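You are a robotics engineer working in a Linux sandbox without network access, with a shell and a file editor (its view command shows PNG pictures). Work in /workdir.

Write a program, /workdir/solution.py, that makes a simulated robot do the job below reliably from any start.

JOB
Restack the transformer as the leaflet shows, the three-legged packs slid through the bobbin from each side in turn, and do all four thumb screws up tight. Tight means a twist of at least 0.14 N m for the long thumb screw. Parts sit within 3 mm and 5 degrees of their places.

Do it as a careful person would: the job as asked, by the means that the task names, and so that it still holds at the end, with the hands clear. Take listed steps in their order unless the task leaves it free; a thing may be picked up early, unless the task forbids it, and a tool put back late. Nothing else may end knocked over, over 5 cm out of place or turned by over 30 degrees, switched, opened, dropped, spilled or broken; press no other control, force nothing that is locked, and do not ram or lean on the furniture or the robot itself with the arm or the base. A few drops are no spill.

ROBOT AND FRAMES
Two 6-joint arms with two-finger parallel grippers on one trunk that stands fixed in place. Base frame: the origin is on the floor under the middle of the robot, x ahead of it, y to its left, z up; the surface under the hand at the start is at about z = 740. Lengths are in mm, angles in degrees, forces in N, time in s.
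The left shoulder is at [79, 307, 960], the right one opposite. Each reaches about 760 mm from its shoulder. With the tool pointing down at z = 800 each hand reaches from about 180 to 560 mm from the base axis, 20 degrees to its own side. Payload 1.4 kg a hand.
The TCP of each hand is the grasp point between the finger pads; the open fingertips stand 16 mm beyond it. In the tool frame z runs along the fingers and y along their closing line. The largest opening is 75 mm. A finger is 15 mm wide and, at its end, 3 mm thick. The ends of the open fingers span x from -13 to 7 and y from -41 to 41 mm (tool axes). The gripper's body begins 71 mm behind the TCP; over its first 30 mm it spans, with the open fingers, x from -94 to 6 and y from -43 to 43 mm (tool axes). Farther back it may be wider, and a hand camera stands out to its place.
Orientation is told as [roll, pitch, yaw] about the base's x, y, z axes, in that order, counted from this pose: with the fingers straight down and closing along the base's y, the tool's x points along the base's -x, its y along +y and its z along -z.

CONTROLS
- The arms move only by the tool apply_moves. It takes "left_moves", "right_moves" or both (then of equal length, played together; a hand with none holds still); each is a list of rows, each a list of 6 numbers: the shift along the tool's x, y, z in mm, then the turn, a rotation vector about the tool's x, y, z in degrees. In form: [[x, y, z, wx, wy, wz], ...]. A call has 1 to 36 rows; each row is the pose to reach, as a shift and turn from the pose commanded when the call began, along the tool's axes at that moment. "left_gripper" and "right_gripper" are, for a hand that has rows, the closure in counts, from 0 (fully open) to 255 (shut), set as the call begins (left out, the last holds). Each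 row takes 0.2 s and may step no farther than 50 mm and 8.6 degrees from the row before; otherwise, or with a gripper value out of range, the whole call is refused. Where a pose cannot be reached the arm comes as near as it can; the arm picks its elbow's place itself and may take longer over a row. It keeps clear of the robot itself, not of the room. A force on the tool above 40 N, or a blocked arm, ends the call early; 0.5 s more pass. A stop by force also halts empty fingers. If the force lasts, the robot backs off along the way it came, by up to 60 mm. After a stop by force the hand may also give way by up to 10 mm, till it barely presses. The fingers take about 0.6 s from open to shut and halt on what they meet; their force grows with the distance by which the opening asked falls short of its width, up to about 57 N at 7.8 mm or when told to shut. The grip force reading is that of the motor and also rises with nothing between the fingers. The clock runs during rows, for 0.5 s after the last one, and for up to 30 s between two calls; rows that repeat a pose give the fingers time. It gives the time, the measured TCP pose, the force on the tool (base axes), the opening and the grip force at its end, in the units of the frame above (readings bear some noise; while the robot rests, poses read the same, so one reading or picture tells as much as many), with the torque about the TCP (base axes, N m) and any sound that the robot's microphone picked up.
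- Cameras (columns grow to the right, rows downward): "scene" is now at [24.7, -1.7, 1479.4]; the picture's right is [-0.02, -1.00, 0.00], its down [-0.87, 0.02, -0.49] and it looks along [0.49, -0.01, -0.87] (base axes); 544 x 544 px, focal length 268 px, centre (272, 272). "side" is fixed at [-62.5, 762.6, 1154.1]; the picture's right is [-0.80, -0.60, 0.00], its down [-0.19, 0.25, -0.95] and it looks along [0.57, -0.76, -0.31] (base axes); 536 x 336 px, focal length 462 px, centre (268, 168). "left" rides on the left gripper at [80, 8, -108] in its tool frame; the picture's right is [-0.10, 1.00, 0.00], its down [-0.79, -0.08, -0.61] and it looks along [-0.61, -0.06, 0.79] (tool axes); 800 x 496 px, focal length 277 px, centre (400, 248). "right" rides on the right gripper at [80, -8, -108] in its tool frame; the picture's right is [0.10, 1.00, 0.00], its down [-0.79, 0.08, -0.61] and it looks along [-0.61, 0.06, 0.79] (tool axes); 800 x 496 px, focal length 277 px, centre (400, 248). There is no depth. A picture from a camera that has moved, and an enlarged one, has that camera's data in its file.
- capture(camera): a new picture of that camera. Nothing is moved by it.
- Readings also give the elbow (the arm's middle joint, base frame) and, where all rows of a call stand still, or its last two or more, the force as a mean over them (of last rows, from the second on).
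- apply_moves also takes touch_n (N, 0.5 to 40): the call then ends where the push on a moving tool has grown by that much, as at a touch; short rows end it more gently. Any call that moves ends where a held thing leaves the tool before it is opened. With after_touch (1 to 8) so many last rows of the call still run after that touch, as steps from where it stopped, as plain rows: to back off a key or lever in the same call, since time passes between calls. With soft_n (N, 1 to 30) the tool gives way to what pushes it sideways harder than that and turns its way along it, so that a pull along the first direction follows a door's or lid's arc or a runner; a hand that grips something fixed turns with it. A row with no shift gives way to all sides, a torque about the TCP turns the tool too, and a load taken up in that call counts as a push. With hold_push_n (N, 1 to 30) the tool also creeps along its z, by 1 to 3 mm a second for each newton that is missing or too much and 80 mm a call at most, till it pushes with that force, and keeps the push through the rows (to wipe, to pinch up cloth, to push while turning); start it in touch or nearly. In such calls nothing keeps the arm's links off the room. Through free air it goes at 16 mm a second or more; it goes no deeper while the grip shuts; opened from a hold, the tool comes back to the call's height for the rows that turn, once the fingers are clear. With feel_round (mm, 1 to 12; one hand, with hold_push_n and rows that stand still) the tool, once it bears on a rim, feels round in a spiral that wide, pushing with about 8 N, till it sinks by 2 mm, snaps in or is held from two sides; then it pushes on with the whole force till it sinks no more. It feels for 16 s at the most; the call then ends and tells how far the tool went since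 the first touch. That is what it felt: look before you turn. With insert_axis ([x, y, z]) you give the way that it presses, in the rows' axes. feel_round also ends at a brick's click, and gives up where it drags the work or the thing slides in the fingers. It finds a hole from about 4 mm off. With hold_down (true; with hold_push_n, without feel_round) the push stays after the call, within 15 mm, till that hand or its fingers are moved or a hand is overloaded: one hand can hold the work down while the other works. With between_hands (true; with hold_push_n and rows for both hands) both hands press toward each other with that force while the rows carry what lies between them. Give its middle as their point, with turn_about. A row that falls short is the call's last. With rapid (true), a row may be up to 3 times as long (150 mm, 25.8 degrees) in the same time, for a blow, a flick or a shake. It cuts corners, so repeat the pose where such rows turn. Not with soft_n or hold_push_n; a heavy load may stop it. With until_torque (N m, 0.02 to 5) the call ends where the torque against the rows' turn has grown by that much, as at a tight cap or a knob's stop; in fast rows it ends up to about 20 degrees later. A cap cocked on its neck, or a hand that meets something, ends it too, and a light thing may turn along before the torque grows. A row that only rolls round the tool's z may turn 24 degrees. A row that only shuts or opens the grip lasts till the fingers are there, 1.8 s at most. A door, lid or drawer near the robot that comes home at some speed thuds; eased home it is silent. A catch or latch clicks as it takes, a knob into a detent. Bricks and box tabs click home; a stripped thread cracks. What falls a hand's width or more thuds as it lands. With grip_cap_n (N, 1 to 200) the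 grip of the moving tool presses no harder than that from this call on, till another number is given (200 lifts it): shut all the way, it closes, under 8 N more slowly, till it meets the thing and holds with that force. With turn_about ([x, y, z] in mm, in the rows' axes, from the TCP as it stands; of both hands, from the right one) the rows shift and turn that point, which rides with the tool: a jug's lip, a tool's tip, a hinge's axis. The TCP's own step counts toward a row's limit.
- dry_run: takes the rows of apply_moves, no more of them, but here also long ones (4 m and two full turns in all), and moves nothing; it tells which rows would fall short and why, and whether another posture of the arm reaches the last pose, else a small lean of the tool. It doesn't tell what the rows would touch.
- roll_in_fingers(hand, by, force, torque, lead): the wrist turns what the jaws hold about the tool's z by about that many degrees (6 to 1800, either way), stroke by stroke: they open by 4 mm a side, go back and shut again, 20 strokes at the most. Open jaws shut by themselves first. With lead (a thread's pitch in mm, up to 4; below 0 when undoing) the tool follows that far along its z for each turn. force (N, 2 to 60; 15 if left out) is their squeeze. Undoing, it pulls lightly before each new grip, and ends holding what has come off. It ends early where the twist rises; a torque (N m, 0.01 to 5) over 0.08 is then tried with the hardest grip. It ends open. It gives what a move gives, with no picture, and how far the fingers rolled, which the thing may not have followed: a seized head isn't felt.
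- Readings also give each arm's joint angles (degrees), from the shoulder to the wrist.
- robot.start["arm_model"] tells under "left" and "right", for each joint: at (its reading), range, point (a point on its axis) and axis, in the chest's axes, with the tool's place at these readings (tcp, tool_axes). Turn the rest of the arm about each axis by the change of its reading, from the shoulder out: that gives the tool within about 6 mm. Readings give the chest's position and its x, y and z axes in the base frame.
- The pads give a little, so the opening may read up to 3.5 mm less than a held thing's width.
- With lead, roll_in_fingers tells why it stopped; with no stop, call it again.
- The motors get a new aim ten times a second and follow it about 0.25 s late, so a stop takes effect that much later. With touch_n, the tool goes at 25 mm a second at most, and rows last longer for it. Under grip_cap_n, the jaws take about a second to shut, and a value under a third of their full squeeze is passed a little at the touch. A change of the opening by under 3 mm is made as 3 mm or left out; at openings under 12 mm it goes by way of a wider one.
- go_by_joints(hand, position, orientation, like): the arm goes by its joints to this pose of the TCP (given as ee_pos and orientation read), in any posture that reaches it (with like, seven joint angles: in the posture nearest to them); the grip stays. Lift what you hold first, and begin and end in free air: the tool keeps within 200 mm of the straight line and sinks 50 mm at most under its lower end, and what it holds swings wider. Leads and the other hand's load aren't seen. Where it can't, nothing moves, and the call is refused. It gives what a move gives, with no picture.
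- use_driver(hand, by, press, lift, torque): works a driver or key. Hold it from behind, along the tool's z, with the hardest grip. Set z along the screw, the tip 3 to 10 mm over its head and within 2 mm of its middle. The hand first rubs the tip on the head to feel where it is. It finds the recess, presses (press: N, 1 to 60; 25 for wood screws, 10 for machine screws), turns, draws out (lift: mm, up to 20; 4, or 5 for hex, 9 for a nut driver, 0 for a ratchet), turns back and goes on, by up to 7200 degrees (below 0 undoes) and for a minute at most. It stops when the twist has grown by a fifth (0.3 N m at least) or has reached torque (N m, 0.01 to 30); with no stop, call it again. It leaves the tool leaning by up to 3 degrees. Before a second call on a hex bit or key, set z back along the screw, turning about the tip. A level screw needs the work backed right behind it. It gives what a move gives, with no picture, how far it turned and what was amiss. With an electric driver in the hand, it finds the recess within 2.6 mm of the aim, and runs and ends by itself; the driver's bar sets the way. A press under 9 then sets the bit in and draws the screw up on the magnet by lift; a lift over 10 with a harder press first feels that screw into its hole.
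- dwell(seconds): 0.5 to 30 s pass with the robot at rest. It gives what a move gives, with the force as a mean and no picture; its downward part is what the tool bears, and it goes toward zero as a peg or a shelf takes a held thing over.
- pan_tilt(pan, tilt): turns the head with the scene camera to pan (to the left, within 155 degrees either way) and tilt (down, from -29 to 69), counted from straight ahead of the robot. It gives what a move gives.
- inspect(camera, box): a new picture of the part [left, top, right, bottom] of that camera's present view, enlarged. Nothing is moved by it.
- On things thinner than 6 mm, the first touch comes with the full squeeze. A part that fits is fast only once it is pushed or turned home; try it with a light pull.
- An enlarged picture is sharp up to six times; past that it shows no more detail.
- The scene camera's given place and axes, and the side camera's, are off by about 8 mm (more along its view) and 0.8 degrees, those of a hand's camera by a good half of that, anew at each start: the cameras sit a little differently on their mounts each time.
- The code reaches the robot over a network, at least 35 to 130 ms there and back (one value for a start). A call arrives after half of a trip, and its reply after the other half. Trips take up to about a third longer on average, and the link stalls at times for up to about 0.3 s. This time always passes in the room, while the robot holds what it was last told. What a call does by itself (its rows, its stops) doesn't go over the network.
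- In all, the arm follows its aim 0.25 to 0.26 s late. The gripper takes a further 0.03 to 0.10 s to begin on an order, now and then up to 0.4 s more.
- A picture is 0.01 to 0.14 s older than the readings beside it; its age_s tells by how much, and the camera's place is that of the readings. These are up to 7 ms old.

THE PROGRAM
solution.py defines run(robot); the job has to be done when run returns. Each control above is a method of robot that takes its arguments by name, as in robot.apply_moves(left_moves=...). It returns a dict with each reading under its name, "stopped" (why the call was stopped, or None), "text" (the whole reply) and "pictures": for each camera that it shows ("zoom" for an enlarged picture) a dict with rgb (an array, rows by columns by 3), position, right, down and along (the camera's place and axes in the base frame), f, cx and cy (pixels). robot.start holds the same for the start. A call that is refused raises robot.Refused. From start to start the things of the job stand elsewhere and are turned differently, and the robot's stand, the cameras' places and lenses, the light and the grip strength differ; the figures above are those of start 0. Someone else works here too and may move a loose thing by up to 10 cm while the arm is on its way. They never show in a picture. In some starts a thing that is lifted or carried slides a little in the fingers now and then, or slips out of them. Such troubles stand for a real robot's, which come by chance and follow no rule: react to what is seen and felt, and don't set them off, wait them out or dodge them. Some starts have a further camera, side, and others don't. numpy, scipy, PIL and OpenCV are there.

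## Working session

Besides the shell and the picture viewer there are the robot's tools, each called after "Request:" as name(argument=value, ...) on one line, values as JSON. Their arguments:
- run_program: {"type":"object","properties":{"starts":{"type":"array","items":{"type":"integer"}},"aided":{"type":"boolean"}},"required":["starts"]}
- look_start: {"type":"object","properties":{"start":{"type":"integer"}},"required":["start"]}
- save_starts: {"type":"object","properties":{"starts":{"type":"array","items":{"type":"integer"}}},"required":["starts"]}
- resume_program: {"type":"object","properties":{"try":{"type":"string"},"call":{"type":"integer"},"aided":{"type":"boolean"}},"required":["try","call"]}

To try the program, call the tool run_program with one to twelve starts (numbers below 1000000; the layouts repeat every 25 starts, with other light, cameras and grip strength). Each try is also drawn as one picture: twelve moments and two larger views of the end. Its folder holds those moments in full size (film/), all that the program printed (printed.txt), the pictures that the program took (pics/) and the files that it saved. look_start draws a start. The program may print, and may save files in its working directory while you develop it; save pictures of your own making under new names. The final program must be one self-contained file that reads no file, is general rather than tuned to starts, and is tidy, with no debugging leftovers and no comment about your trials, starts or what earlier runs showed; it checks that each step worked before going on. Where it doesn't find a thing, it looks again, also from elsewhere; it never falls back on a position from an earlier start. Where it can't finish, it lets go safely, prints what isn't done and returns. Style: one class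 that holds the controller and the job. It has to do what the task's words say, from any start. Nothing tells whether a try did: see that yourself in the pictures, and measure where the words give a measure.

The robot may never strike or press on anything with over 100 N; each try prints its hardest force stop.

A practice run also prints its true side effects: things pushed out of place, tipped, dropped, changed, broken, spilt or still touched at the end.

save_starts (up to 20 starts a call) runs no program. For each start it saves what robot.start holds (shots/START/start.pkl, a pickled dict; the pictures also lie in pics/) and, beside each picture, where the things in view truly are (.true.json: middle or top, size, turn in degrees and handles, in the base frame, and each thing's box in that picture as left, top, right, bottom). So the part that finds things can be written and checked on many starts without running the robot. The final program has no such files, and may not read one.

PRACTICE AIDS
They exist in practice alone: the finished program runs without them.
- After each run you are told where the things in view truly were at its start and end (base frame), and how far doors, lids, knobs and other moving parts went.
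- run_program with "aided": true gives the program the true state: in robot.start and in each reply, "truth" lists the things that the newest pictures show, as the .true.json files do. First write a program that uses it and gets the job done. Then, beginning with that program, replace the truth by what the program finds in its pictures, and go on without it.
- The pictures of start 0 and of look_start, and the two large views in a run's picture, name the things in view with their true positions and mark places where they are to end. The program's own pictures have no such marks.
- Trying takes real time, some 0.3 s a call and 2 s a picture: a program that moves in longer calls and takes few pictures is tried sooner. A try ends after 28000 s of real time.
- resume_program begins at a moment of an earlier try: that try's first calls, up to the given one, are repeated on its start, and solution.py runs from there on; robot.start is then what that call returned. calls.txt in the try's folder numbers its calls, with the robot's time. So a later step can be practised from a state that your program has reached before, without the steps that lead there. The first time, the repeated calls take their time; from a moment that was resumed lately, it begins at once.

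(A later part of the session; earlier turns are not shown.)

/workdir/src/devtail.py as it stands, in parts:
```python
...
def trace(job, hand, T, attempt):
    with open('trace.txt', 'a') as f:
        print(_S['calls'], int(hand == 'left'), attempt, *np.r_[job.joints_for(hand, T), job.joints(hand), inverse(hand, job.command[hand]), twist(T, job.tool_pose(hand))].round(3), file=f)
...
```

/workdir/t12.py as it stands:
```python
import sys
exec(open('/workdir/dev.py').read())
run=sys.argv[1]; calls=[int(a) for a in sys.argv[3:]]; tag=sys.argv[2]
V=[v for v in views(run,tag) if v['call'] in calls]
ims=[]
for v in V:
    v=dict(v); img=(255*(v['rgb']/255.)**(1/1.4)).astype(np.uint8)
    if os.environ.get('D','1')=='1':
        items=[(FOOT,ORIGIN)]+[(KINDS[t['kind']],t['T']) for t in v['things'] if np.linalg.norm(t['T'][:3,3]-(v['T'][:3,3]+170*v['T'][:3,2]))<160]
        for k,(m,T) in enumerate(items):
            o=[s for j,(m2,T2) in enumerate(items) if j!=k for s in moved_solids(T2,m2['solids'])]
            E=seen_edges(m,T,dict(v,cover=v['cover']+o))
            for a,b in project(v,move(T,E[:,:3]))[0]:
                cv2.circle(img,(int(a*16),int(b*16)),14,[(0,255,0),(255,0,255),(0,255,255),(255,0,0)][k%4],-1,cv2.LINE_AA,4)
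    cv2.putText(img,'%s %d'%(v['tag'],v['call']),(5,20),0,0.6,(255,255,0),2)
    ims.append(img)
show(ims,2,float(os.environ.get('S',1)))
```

```bash
cd /workdir && cut -c1-200 runs/016_start0/log.txt | sed 's/ cpu *[0-9]*//' | grep -v "grip \|fixture"; python3 - <<'E'
import numpy as np
np.set_printoptions(precision=2,suppress=True,linewidth=200)
D=np.loadtxt('/workdir/runs/016_start0/trace.txt')
for a in (-1,0,1,2,3):
    d=D[D[:,2]==a]
    if len(d): print(a,len(d),'rms',np.sqrt((d[:,21:]**2).mean(0)),'median',np.median(np.abs(d[:,21:]),0))
E
```

```text
[   4 c  45 t  85] STEP bobbin left 0.7 [-105.19   38.36    1.81   -0.16   -0.15   75.24] [-29.  38.  96.  41. 114.  73.] [-34.  51.  68.  39.  75. -32.]
[  13 c  48 t  90]   look bobbin 0.83 274 [-2.36 -0.07  3.62 -0.49  0.37 -0.21]
[  18 c  50 t  92]   look bobbin 0.83 278 [-0.88 -1.01 -0.34 -0.14  0.14 -0.07]
[  20 c  51 t  94]   at pick [-0.47 -0.56 -0.44 -0.11  0.19  0.03]
[  26 c  52 t  96]   gripped 32.0 16.8
[  43 c  56 t 102]   work 0.75 355 [ 0.11 -0.11  0.41 -0.18  0.33  0.11]
[  51 c  59 t 105]   work 0.76 336 [-0.08 -0.29 -0.04  0.06 -0.06 -0.08]
[  51 c  59 t 105]   at [-0.17  1.26 -0.1   0.36  0.52 -0.27] [0.41 1.47 0.35] ['wound b [ 0.  1. 33.] y90.0 t1']
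[  60 c  62 t 109]   work 0.73 349 [ 0.25  0.59  0.05 -0.09  0.02  0.14]
[  60 c  62 t 109]   at [-0.44 -0.94 -0.19 -0.01  0.04 -0.29] [0.53 1.03 0.2 ] ['wound b [ 0. -1. 29.] y90.0 t0']
[  76 c  67 t 115]   work 0.72 347 [ 0.26  0.33 -0.22 -0.03 -0.01  0.05]
[  76 c  67 t 115]   at [ 0.13 -0.45  0.47 -0.03 -0.27  0.06] [0.24 0.48 0.56] ['wound b [ 0.  0. 30.] y90.0 t1']
[  83 c  70 t 118]   work 0.71 334 [-0.29 -0.93  0.37  0.07 -0.1  -0.12]
[  83 c  70 t 118]   at [ 0.59  0.56  0.49 -0.23 -0.39 -0.17] [0.76 0.7  0.66] ['wound b [ 0.  1. 18.] y90.0 t0']
[  90 c  73 t 120]   work 0.69 585 [-0.2  -0.33  1.04 -0.08  0.01 -0.04]
[  90 c  73 t 120]   placed bobbin 0.71 252 [ 0.65  0.5  -0.49 -0.09  0.01 -0.14]
[  90 c  73 t 120]   TRUTH ['wound b [ 1.  0. 17.] y90.0 t0', 'transfo [  0.   0. -11.] y-90.0 t0']
[  90 c  73 t 120] CHECKPOINT step0
[  91 c  73 t 120] STEP straight pack left 1.9 [-94.17 255.98 -12.11  -4.43  -0.17  -0.21] [  3.  34. 108.  40. 115.  93.] [-27.  60.  56.  55. 108.  60.]
[ 101 c  76 t 127]   look straight pack 1.04 136 [-2.78  1.2  -1.07  5.18  0.4  -0.01]
[ 105 c  78 t 129]   look straight pack 1.07 136 [-0.46 -0.15 -0.45 -0.11  0.05  0.04]
[ 108 c  79 t 130]   at pick [ 0.05 -0.42 -0.19 -0.05 -0.24  0.16]
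[ 112 c  80 t 132]   gripped 65.1 56.5
[ 126 c  84 t 137]   work 0.6 473 [ 1.38  2.59 -0.97  0.12 -0.    0.33]
[ 132 c  86 t 139]   work 0.58 487 [-1.46 -2.56 -0.34  0.03 -0.07 -0.27]
[ 132 c  86 t 139]   at [1.32 3.04 0.41 0.09 0.17 0.4 ] [1.32 3.23 0.49] ['straigh [ 1. 32. 12.] y-90.0 t3']
[ 138 c  88 t 141]   work 0.63 482 [-0.53 -1.32 -0.04  0.09  0.01 -0.05]
[ 138 c  88 t 141]   at [ 0.64  1.36  0.   -1.94 -0.12  0.11] [0.64 1.41 0.06] ['straigh [ 1. 22.  5.] y-90.0 t3']
[ 152 c  91 t 145]   work 0.56 482 [-0.38 -0.22  0.2   0.05  0.05 -0.05]
[ 152 c  91 t 145]   at [ 0.75  0.09 -0.27 -0.69 -0.2   0.22] [0.75 0.19 0.36] ['straigh [ 1. 21.  4.] y-90.0 t1']
[ 165 c  94 t 148]   work 0.55 481 [-0.08 -0.28  0.28 -0.02 -0.1  -0.05]
[ 165 c  94 t 148]   at [ 0.18  0.08 -0.25 -0.16  0.02  0.08] [0.18 0.12 0.26] ['straigh [ 0. 21.  4.] y-90.0 t0']
[ 172 c  97 t 151]   work 0.51 638 [ 0.69 -0.85  1.3   0.2  -0.07 -0.17]
[ 172 c  97 t 151]   placed straight pack 0.64 136 [ 0.04  0.08 -0.    0.03 -0.02 -0.02]
[ 172 c  97 t 151]   placed bobbin 0.56 229 [ 0.76  0.44 -0.54 -0.06 -0.01  0.36]
[ 172 c  97 t 151]   TRUTH ['wound b [ 1. -1. 17.] y90.0 t0', 'straigh [ 0. 21.  4.] y-90.0 t0', 'transfo [  0.   0. -11.] y-90.0 t0']
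[ 172 c  97 t 151] CHECKPOINT step1
[ 173 c  97 t 151] STEP three-legged pack right 2.2 [ -94.43 -166.13  -12.08   -0.17    0.01  179.97] [ 15.  34. 112.  24.  56. -70.] [ 29.  60.  58.  42.  59. -54.]
[ 190 c 101 t 161]   look three-legged pack 0.94 243 [-1.37 -0.6  -0.56 -0.42  0.35  0.11]
[ 194 c 103 t 163]   look three-legged pack 0.95 248 [-1.05  1.31 -0.24  0.05  0.16  0.21]
[ 197 c 104 t 165]   at pick [-0.84  0.76 -0.19 -0.02  0.08 -0.18]
[ 201 c 105 t 167]   gripped 65.1 56.8
[ 213 c 109 t 170]   work 0.54 364 [ 0.6  -1.01 -0.12 -0.33  0.04 -0.05]
[ 221 c 112 t 174]   work 0.48 467 [-1.52  0.87  0.16  0.33  0.07  0.03]
[ 221 c 112 t 174]   at [ 2.45 -1.38  0.32 -0.38 -0.07 -0.08] [2.48 1.42 0.46] ['three-l [  2. -47.   8.] y-90.0 t1']
[ 229 c 115 t 177]   work 0.48 469 [-0.05  0.22  0.4   0.08 -0.08 -0.05]
[ 229 c 115 t 177]   placed bobbin 0.45 231 [ 0.8   0.57 -0.52 -0.04  0.02  0.15]
[ 229 c 115 t 177]   at [ 0.19 -0.25 -0.58 -0.08  0.12 -0.15] [0.24 0.32 0.67] ['three-l [  1. -42.   5.] y-90.0 t0']
[ 236 c 117 t 179]   work 0.48 450 [ 0.15 -0.02 -0.03  0.06 -0.12 -0.07]
[ 236 c 117 t 179]   at [ 0.33 -0.32 -0.81 -0.12  0.04 -0.15] [0.38 0.39 0.87] ['three-l [  1. -35.   4.] y-90.0 t0']
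[ 241 c 118 t 181]   at [ 1.13  0.94 -0.92 -0.    0.16 -0.08] [1.16 0.97 1.  ] ['three-l [  1. -26.   4.] y-90.0 t0']
[ 245 c 119 t 182]   at [ 1.35  0.77  0.68  0.09 -0.26  0.02] [1.36 0.78 0.83] ['three-l [  1. -18.   6.] y-90.0 t0']
[ 251 c 120 t 183]   at [-0.23 -0.66  0.36  0.   -0.2  -0.03] [0.24 0.68 0.46] ['three-l [  0. -11.   5.] y-90.0 t0']
[ 252 c 121 t 183]   work 0.51 410 [-0.16  0.91  0.36 -0.32 -0.17  0.31]
[ 265 c 124 t 186]   work 0.53 425 [-0.14  0.51 -0.16 -0.14 -0.13 -0.01]
[ 265 c 124 t 186]   at [ 0.28 -0.45 -0.13 -0.2   0.26 -0.03] [0.29 0.47 0.32] ['three-l [ 0. -6.  5.] y-90.0 t1']
[ 273 c 127 t 189]   work 0.5 685 [ 0.19 -0.04  1.53  0.19 -0.19  0.  ]
[ 273 c 127 t 189]   placed three-legged pack 0.55 198 [ 0.29 -0.56 -0.03  0.04  0.22 -0.31]
[ 273 c 127 t 189]   placed straight pack 0.39 59 [ 0.65  0.06  0.68  0.04  0.02 -0.25]
[ 273 c 127 t 189]   TRUTH ['wound b [ 0.  0. 17.] y90.0 t0', 'straigh [ 0. 21.  4.] y-90.0 t0', 'three-l [ 0. -6.  4.] y-90.0 t0', 'transfo [  0.   0. -11.] y-90.0 t0']
[ 273 c 127 t 189] CHECKPOINT step2
[ 274 c 127 t 189] STEP straight pack right 2.0 [ -95.22 -255.4   -10.75   -2.13   -0.31    0.03] [  5.  31. 113.  32.  63. -82.] [ 30.  61.  54.  49.  65. -55.]
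[ 282 c 130 t 193]   look straight pack 0.96 136 [-0.92  0.44 -1.98 -1.68  0.46  0.24]
[ 286 c 132 t 195]   look straight pack 0.93 136 [ 0.1  -1.12 -0.77  1.23  0.12 -0.22]
[ 290 c 133 t 197]   at pick [-0.1  -0.49  0.26 -0.07  0.14  0.25]
[ 298 c 134 t 199]   gripped 65.1 56.0
[ 314 c 138 t 203]   work 0.53 499 [ 0.51 -1.45  0.24 -0.27 -0.41 -0.08]
[ 320 c 140 t 205]   work 0.52 544 [-2.31  3.35  0.04 -0.04  0.01  0.41]
[ 320 c 140 t 205]   at [ 1.49 -4.28 -0.04  0.23 -0.1  -0.39] [1.49 4.46 0.08] ['straigh [  1. -33.  19.] y-90.0 t2']
[ 347 c 144 t 210]   work 0.53 542 [ 0.01  0.71  0.27 -0.01  0.06 -0.02]
[ 347 c 144 t 210]   at [ 0.16 -1.22  0.46  0.4  -0.33  0.04] [0.16 1.23 0.62] ['straigh [  0. -21.  13.] y-90.0 t2']
[ 383 c 149 t 217]   work 0.53 540 [-1.03  1.48 -0.32  0.09  0.06  0.21]
[ 383 c 149 t 217]   at [-0.41 -1.17  0.17  0.1   0.24  0.01] [0.41 1.18 0.28] ['straigh [ -1. -21.  12.] y-90.0 t2']
[ 416 c 154 t 224]   work 0.53 540 [-0.67  0.98 -0.02  0.02 -0.05  0.04]
[ 416 c 154 t 224]   at [-0.24 -1.23  0.21 -0.02  0.16 -0.02] [0.24 1.24 0.29] ['straigh [ -1. -21.  12.] y-90.0 t2']
[ 448 c 159 t 230]   work 0.52 540 [-0.55  1.08 -0.14 -0.01  0.02  0.11]
[ 448 c 159 t 230]   at [ 0.33 -1.08  0.24 -0.03  0.06 -0.23] [0.33 1.19 0.27] ['straigh [  0. -21.  12.] y-90.0 t2']
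[ 455 c 162 t 233]   work 0.45 726 [ 3.83 -4.32  2.36 -0.03 -0.21 -0.52]
[ 455 c 162 t 233]   placed straight pack 0.39 136 [-1.41 -1.05  1.23 -0.09  0.02 -0.4 ]
[ 456 c 162 t 233]   placed three-legged pack 0.63 129 [ 0.24 -0.29  0.01  0.07  0.22 -0.55]
[ 456 c 162 t 233]   TRUTH ['wound b [ 0.  1. 17.] y90.0 t0', 'straigh [ 0. 22.  4.] y-90.0 t0', 'three-l [ 0. -6.  4.] y-90.0 t0', 'straigh [  0. -21.  12.] y-90.0 t0', 'transfo [  0.   0. -1
[ 456 c 162 t 233] CHECKPOINT step3
[ 456 c 162 t 233] STEP three-legged pack left 1.9 [-94.95 165.85 -10.98   0.14  -0.1   -0.12] [-11.  33. 110.  33. 114.  77.] [-27.  59.  58.  52. 112.  59.]
[ 471 c 166 t 243]   look three-legged pack 0.97 245 [-0.81  2.87 -2.14  0.64  0.08  0.36]
[ 475 c 168 t 245]   look three-legged pack 1.0 243 [-0.81 -1.89 -0.23 -0.16  0.12 -0.26]
[ 477 c 169 t 247]   at pick [-0.46 -0.6   0.17 -0.21 -0.04 -0.3 ]
[ 484 c 170 t 249]   gripped 65.1 56.7
[ 493 c 174 t 253]   work 0.51 405 [ 0.73  2.41 -1.28  0.22 -0.45  0.12]
[ 501 c 177 t 256]   work 0.47 442 [-0.92 -1.7  -0.01  0.1   0.03  0.  ]
[ 501 c 177 t 256]   at [ 1.09  1.5   1.07 -0.17 -0.14  0.08] [1.12 1.53 1.2 ] ['three-l [ 0. 45. 17.] y90.0 t1']
[ 519 c 181 t 262]   work 0.47 464 [-0.9  -1.78  0.53 -0.02 -0.06 -0.21]
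[ 519 c 181 t 262]   placed bobbin 0.52 207 [ 0.76  0.3  -0.49  0.02  0.04  0.08]
[ 519 c 181 t 262]   at [ 0.7   0.88 -0.54 -0.27  0.17  0.04] [0.71 0.9  0.7 ] ['three-l [ 1. 42. 12.] y90.0 t1']
[ 540 c 185 t 267]   work 0.51 457 [ 0.11  0.43 -0.6   0.05 -0.01 -0.02]
[ 540 c 185 t 267]   placed bobbin 0.51 205 [ 0.76  0.35 -0.49  0.05  0.06  0.03]
[ 540 c 185 t 267]   at [-0.04 -0.41  0.53 -0.09 -0.1   0.03] [0.05 0.42 0.61] ['three-l [ 0. 40. 13.] y90.0 t1']
[ 546 c 187 t 269]   work 0.5 462 [-0.31 -0.14  0.35  0.01 -0.04  0.  ]
[ 546 c 187 t 269]   at [-0.35  1.4  -0.18  0.3   0.19  0.07] [0.37 1.44 0.37] ['three-l [-1. 35. 13.] y91.0 t1']
[ 553 c 188 t 271]   at [ 0.27  0.52  0.61  0.11 -0.16  0.03] [0.28 0.53 0.71] ['three-l [-1. 26. 13.] y90.0 t1']
[ 560 c 189 t 272]   at [-0.06  1.34  0.19  0.3  -0.22 -0.05] [0.08 1.37 0.38] ['three-l [-1. 18. 13.] y90.0 t1']
[ 566 c 190 t 273]   at [-0.03 -0.23  0.56 -0.1  -0.03 -0.  ] [0.03 0.24 0.61] ['three-l [-1.  9. 13.] y90.0 t1']
[ 568 c 191 t 273]   work 0.48 466 [ 0.02 -0.81  0.4  -0.13  0.1  -0.01]
[ 589 c 194 t 277]   work 0.48 495 [0.09 0.12 0.15 0.11 0.17 0.11]
[ 589 c 194 t 277]   at [-0.38 -0.08 -0.18  0.25 -0.02 -0.17] [0.44 0.16 0.27] ['three-l [-1.  5. 13.] y90.0 t1']
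[ 596 c 197 t 280]   work 0.48 702 [ 1.62  1.84  1.74  0.13 -0.28  0.21]
[ 596 c 197 t 280]   placed three-legged pack 0.34 173 [-2.61 -0.48  0.4   0.03 -0.04 -0.29]
[ 596 c 197 t 280]   placed straight pack 0.48 31 [-0.27 -0.95 -0.65 -0.01 -0.02 -0.4 ]
[ 596 c 197 t 280]   TRUTH ['wound b [-1.  0. 17.] y90.0 t0', 'straigh [ 0. 22.  4.] y-90.0 t0', 'three-l [ 0. -6.  4.] y-90.0 t0', 'straigh [  0. -23.  12.] y-90.0 t0', 'three-l [-1.  5. 12.]
[ 596 c 197 t 280] CHECKPOINT step4
-1 12 rms [1.81 0.86 1.07 0.22 0.3  0.14] median [1.48 0.59 0.73 0.07 0.3  0.09]
0 29 rms [0.98 0.73 0.69 0.2  0.21 0.16] median [0.66 0.6  0.27 0.11 0.15 0.13]
1 16 rms [0.69 0.41 0.37 0.13 0.2  0.15] median [0.42 0.28 0.16 0.09 0.12 0.15]
2 7 rms [0.59 1.04 0.41 0.33 0.18 0.25] median [0.06 0.89 0.2  0.28 0.09 0.09]
3 4 rms [0.76 0.21 0.24 0.11 0.24 0.15] median [0.52 0.15 0.22 0.06 0.21 0.12]
```

```bash
cd /workdir && python3 t12.py 016_start0 work 144 162 181 197; grep "grip " runs/016_start0/log.txt | cut -c1-120 | sed -n 6,22p; tail -c 600 runs/016_start0/calls.txt
```

```text
[  83 c  70 t 118 cpu   3]   grip 0.67 254 [-0.14 -0.03 -0.03  0.02 -0.4  -0.05]
[ 117 c  82 t 134 cpu   4]   grip 0.8 124 [ 0.3  -0.04 -0.21  0.3  -0.03 -0.35]
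[ 126 c  84 t 137 cpu   5]   grip 0.64 124 [ 0.31 -0.03 -0.57 -0.05  2.94 -0.03]
[ 132 c  86 t 139 cpu   5]   grip 0.61 124 [ 0.08  0.   -0.15  0.02 -0.   -0.03]
[ 138 c  88 t 141 cpu   5]   grip 0.62 124 [ 0.05 -0.01  0.13 -0.04 -1.84  0.03]
[ 152 c  91 t 145 cpu   6]   grip 0.68 124 [-0.03  0.04  0.05 -0.02 -0.58  0.01]
[ 165 c  94 t 148 cpu   6]   grip 0.68 124 [ 0.01  0.02 -0.01 -0.   -0.09 -0.  ]
[ 206 c 107 t 168 cpu   7]   grip 0.75 239 [-0.45  0.02 -0.58 -0.01 -0.03  0.03]
[ 213 c 109 t 170 cpu   8]   grip 0.5 236 [ 0.08 -0.01  0.02 -0.01 -0.19 -0.03]
[ 221 c 112 t 174 cpu   8]   grip 0.56 236 [-0.01  0.05 -0.08 -0.   -0.05  0.04]
[ 229 c 115 t 177 cpu   8]   grip 0.56 236 [ 0.06  0.02 -0.07  0.05  0.02  0.03]
[ 236 c 117 t 179 cpu   9]   grip 0.52 233 [ 0.02  0.02 -0.01  0.02 -0.03 -0.01]
[ 252 c 121 t 183 cpu   9]   grip 0.53 189 [-0.25  0.07  0.03 -0.03 -0.87 -0.02]
[ 265 c 124 t 186 cpu   9]   grip 0.5 184 [ 0.04  0.07  0.21  0.02  0.24 -0.04]
[ 304 c 136 t 200 cpu  11]   grip 0.74 120 [-0.54 -0.08 -1.22 -0.08 -0.6   0.5 ]
[ 314 c 138 t 203 cpu  11]   grip 0.64 121 [ 0.08 -0.04 -0.03  0.    0.95  0.01]
[ 320 c 140 t 205 cpu  11]   grip 0.63 121 [-0.02  0.02 -0.09  0.02 -0.34 -0.03]
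apply_moves
172 251.1 s inspect
173 253.3 s apply_moves
174 253.4 s inspect
175 255.4 s apply_moves
176 256.9 s apply_moves
177 257.0 s inspect
178 259.0 s apply_moves
179 260.6 s apply_moves
180 262.1 s apply_moves
181 262.2 s inspect
182 264.2 s apply_moves
183 265.7 s apply_moves
184 267.3 s apply_moves
185 267.3 s inspect
186 269.1 s apply_moves
187 269.1 s inspect
188 271.0 s apply_moves
189 272.4 s apply_moves
190 273.7 s apply_moves
191 273.8 s inspect
192 275.6 s apply_moves
193 277.2 s apply_moves
194 277.2 s inspect
195 279.2 s apply_moves
196 280.4 s apply_moves
197 280.4 s inspect
```

View /workdir/tmp/a.png

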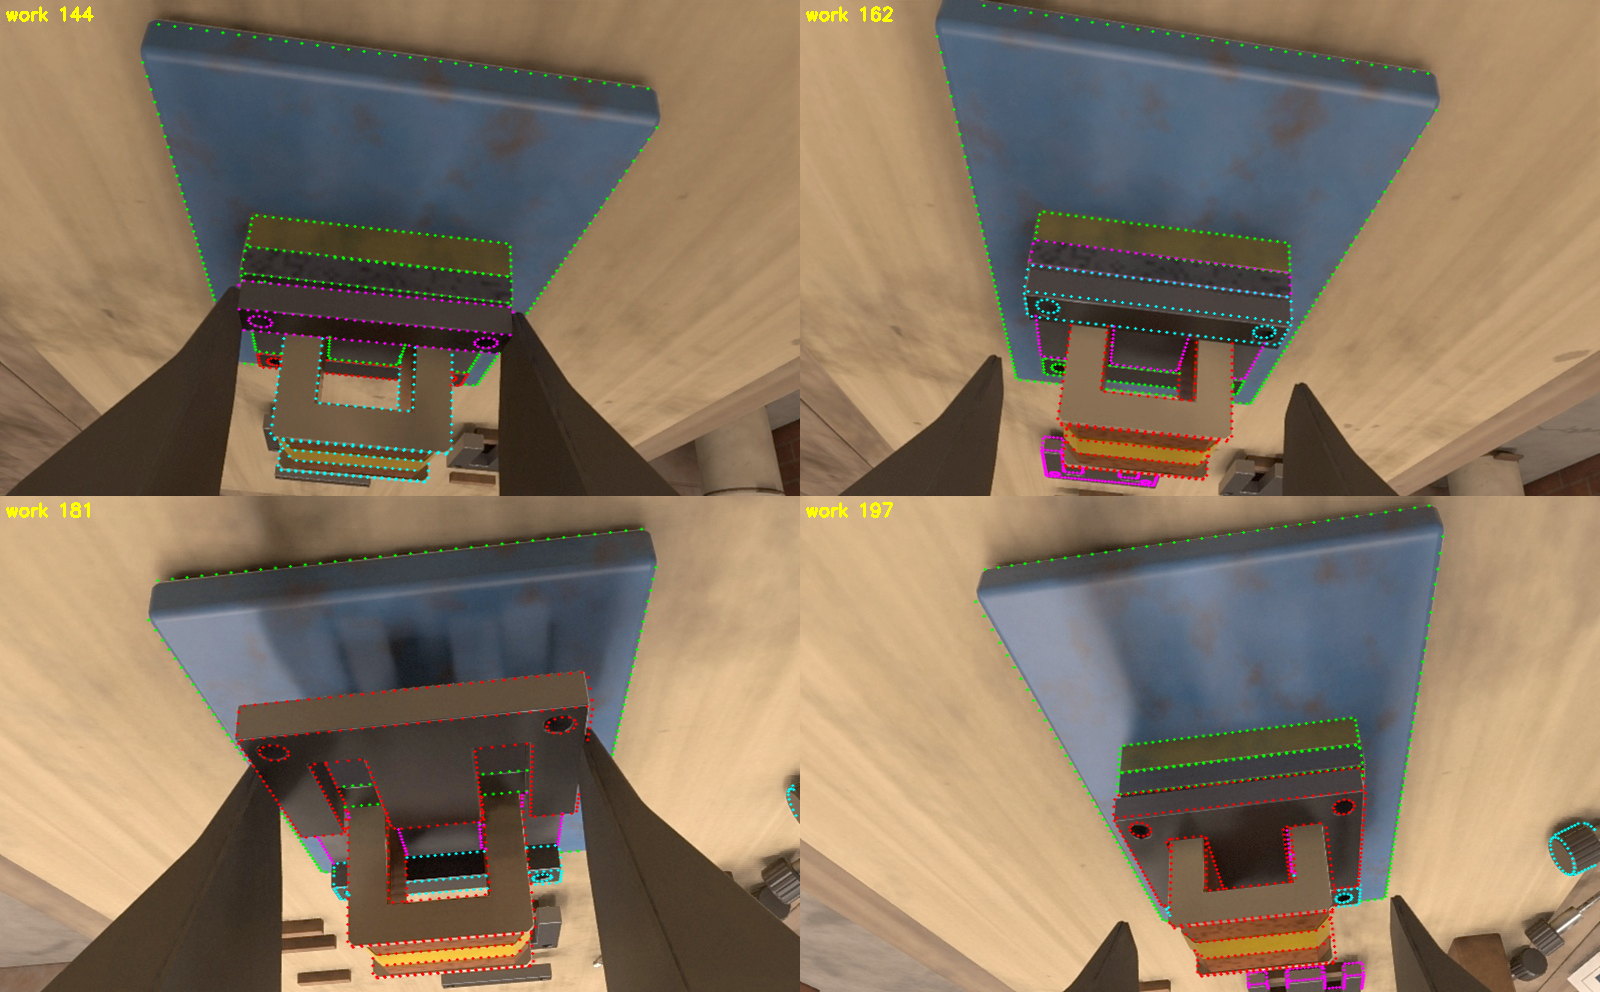

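```bash
cd /workdir && ls runs/016_start0/film; python3 - <<'E'
from PIL import Image
import glob
fs=sorted(glob.glob('/workdir/runs/016_start0/film/*'))
ims=[Image.open(f).convert('RGB') for f in fs if f.endswith('png') or f.endswith('jpg')]
print([i.size for i in ims])
E
```

```text
00_81s.png
01_94s.png
02_109s.png
03_116s.png
04_133s.png
05_150s.png
06_171s.png
07_193s.png
08_216s.png
09_227s.png
10_257s.png
11_280s.png
[(640, 400), (640, 400), (640, 400), (640, 400), (640, 400), (640, 400), (640, 400), (640, 400), (640, 400), (640, 400), (640, 400), (640, 400)]
```

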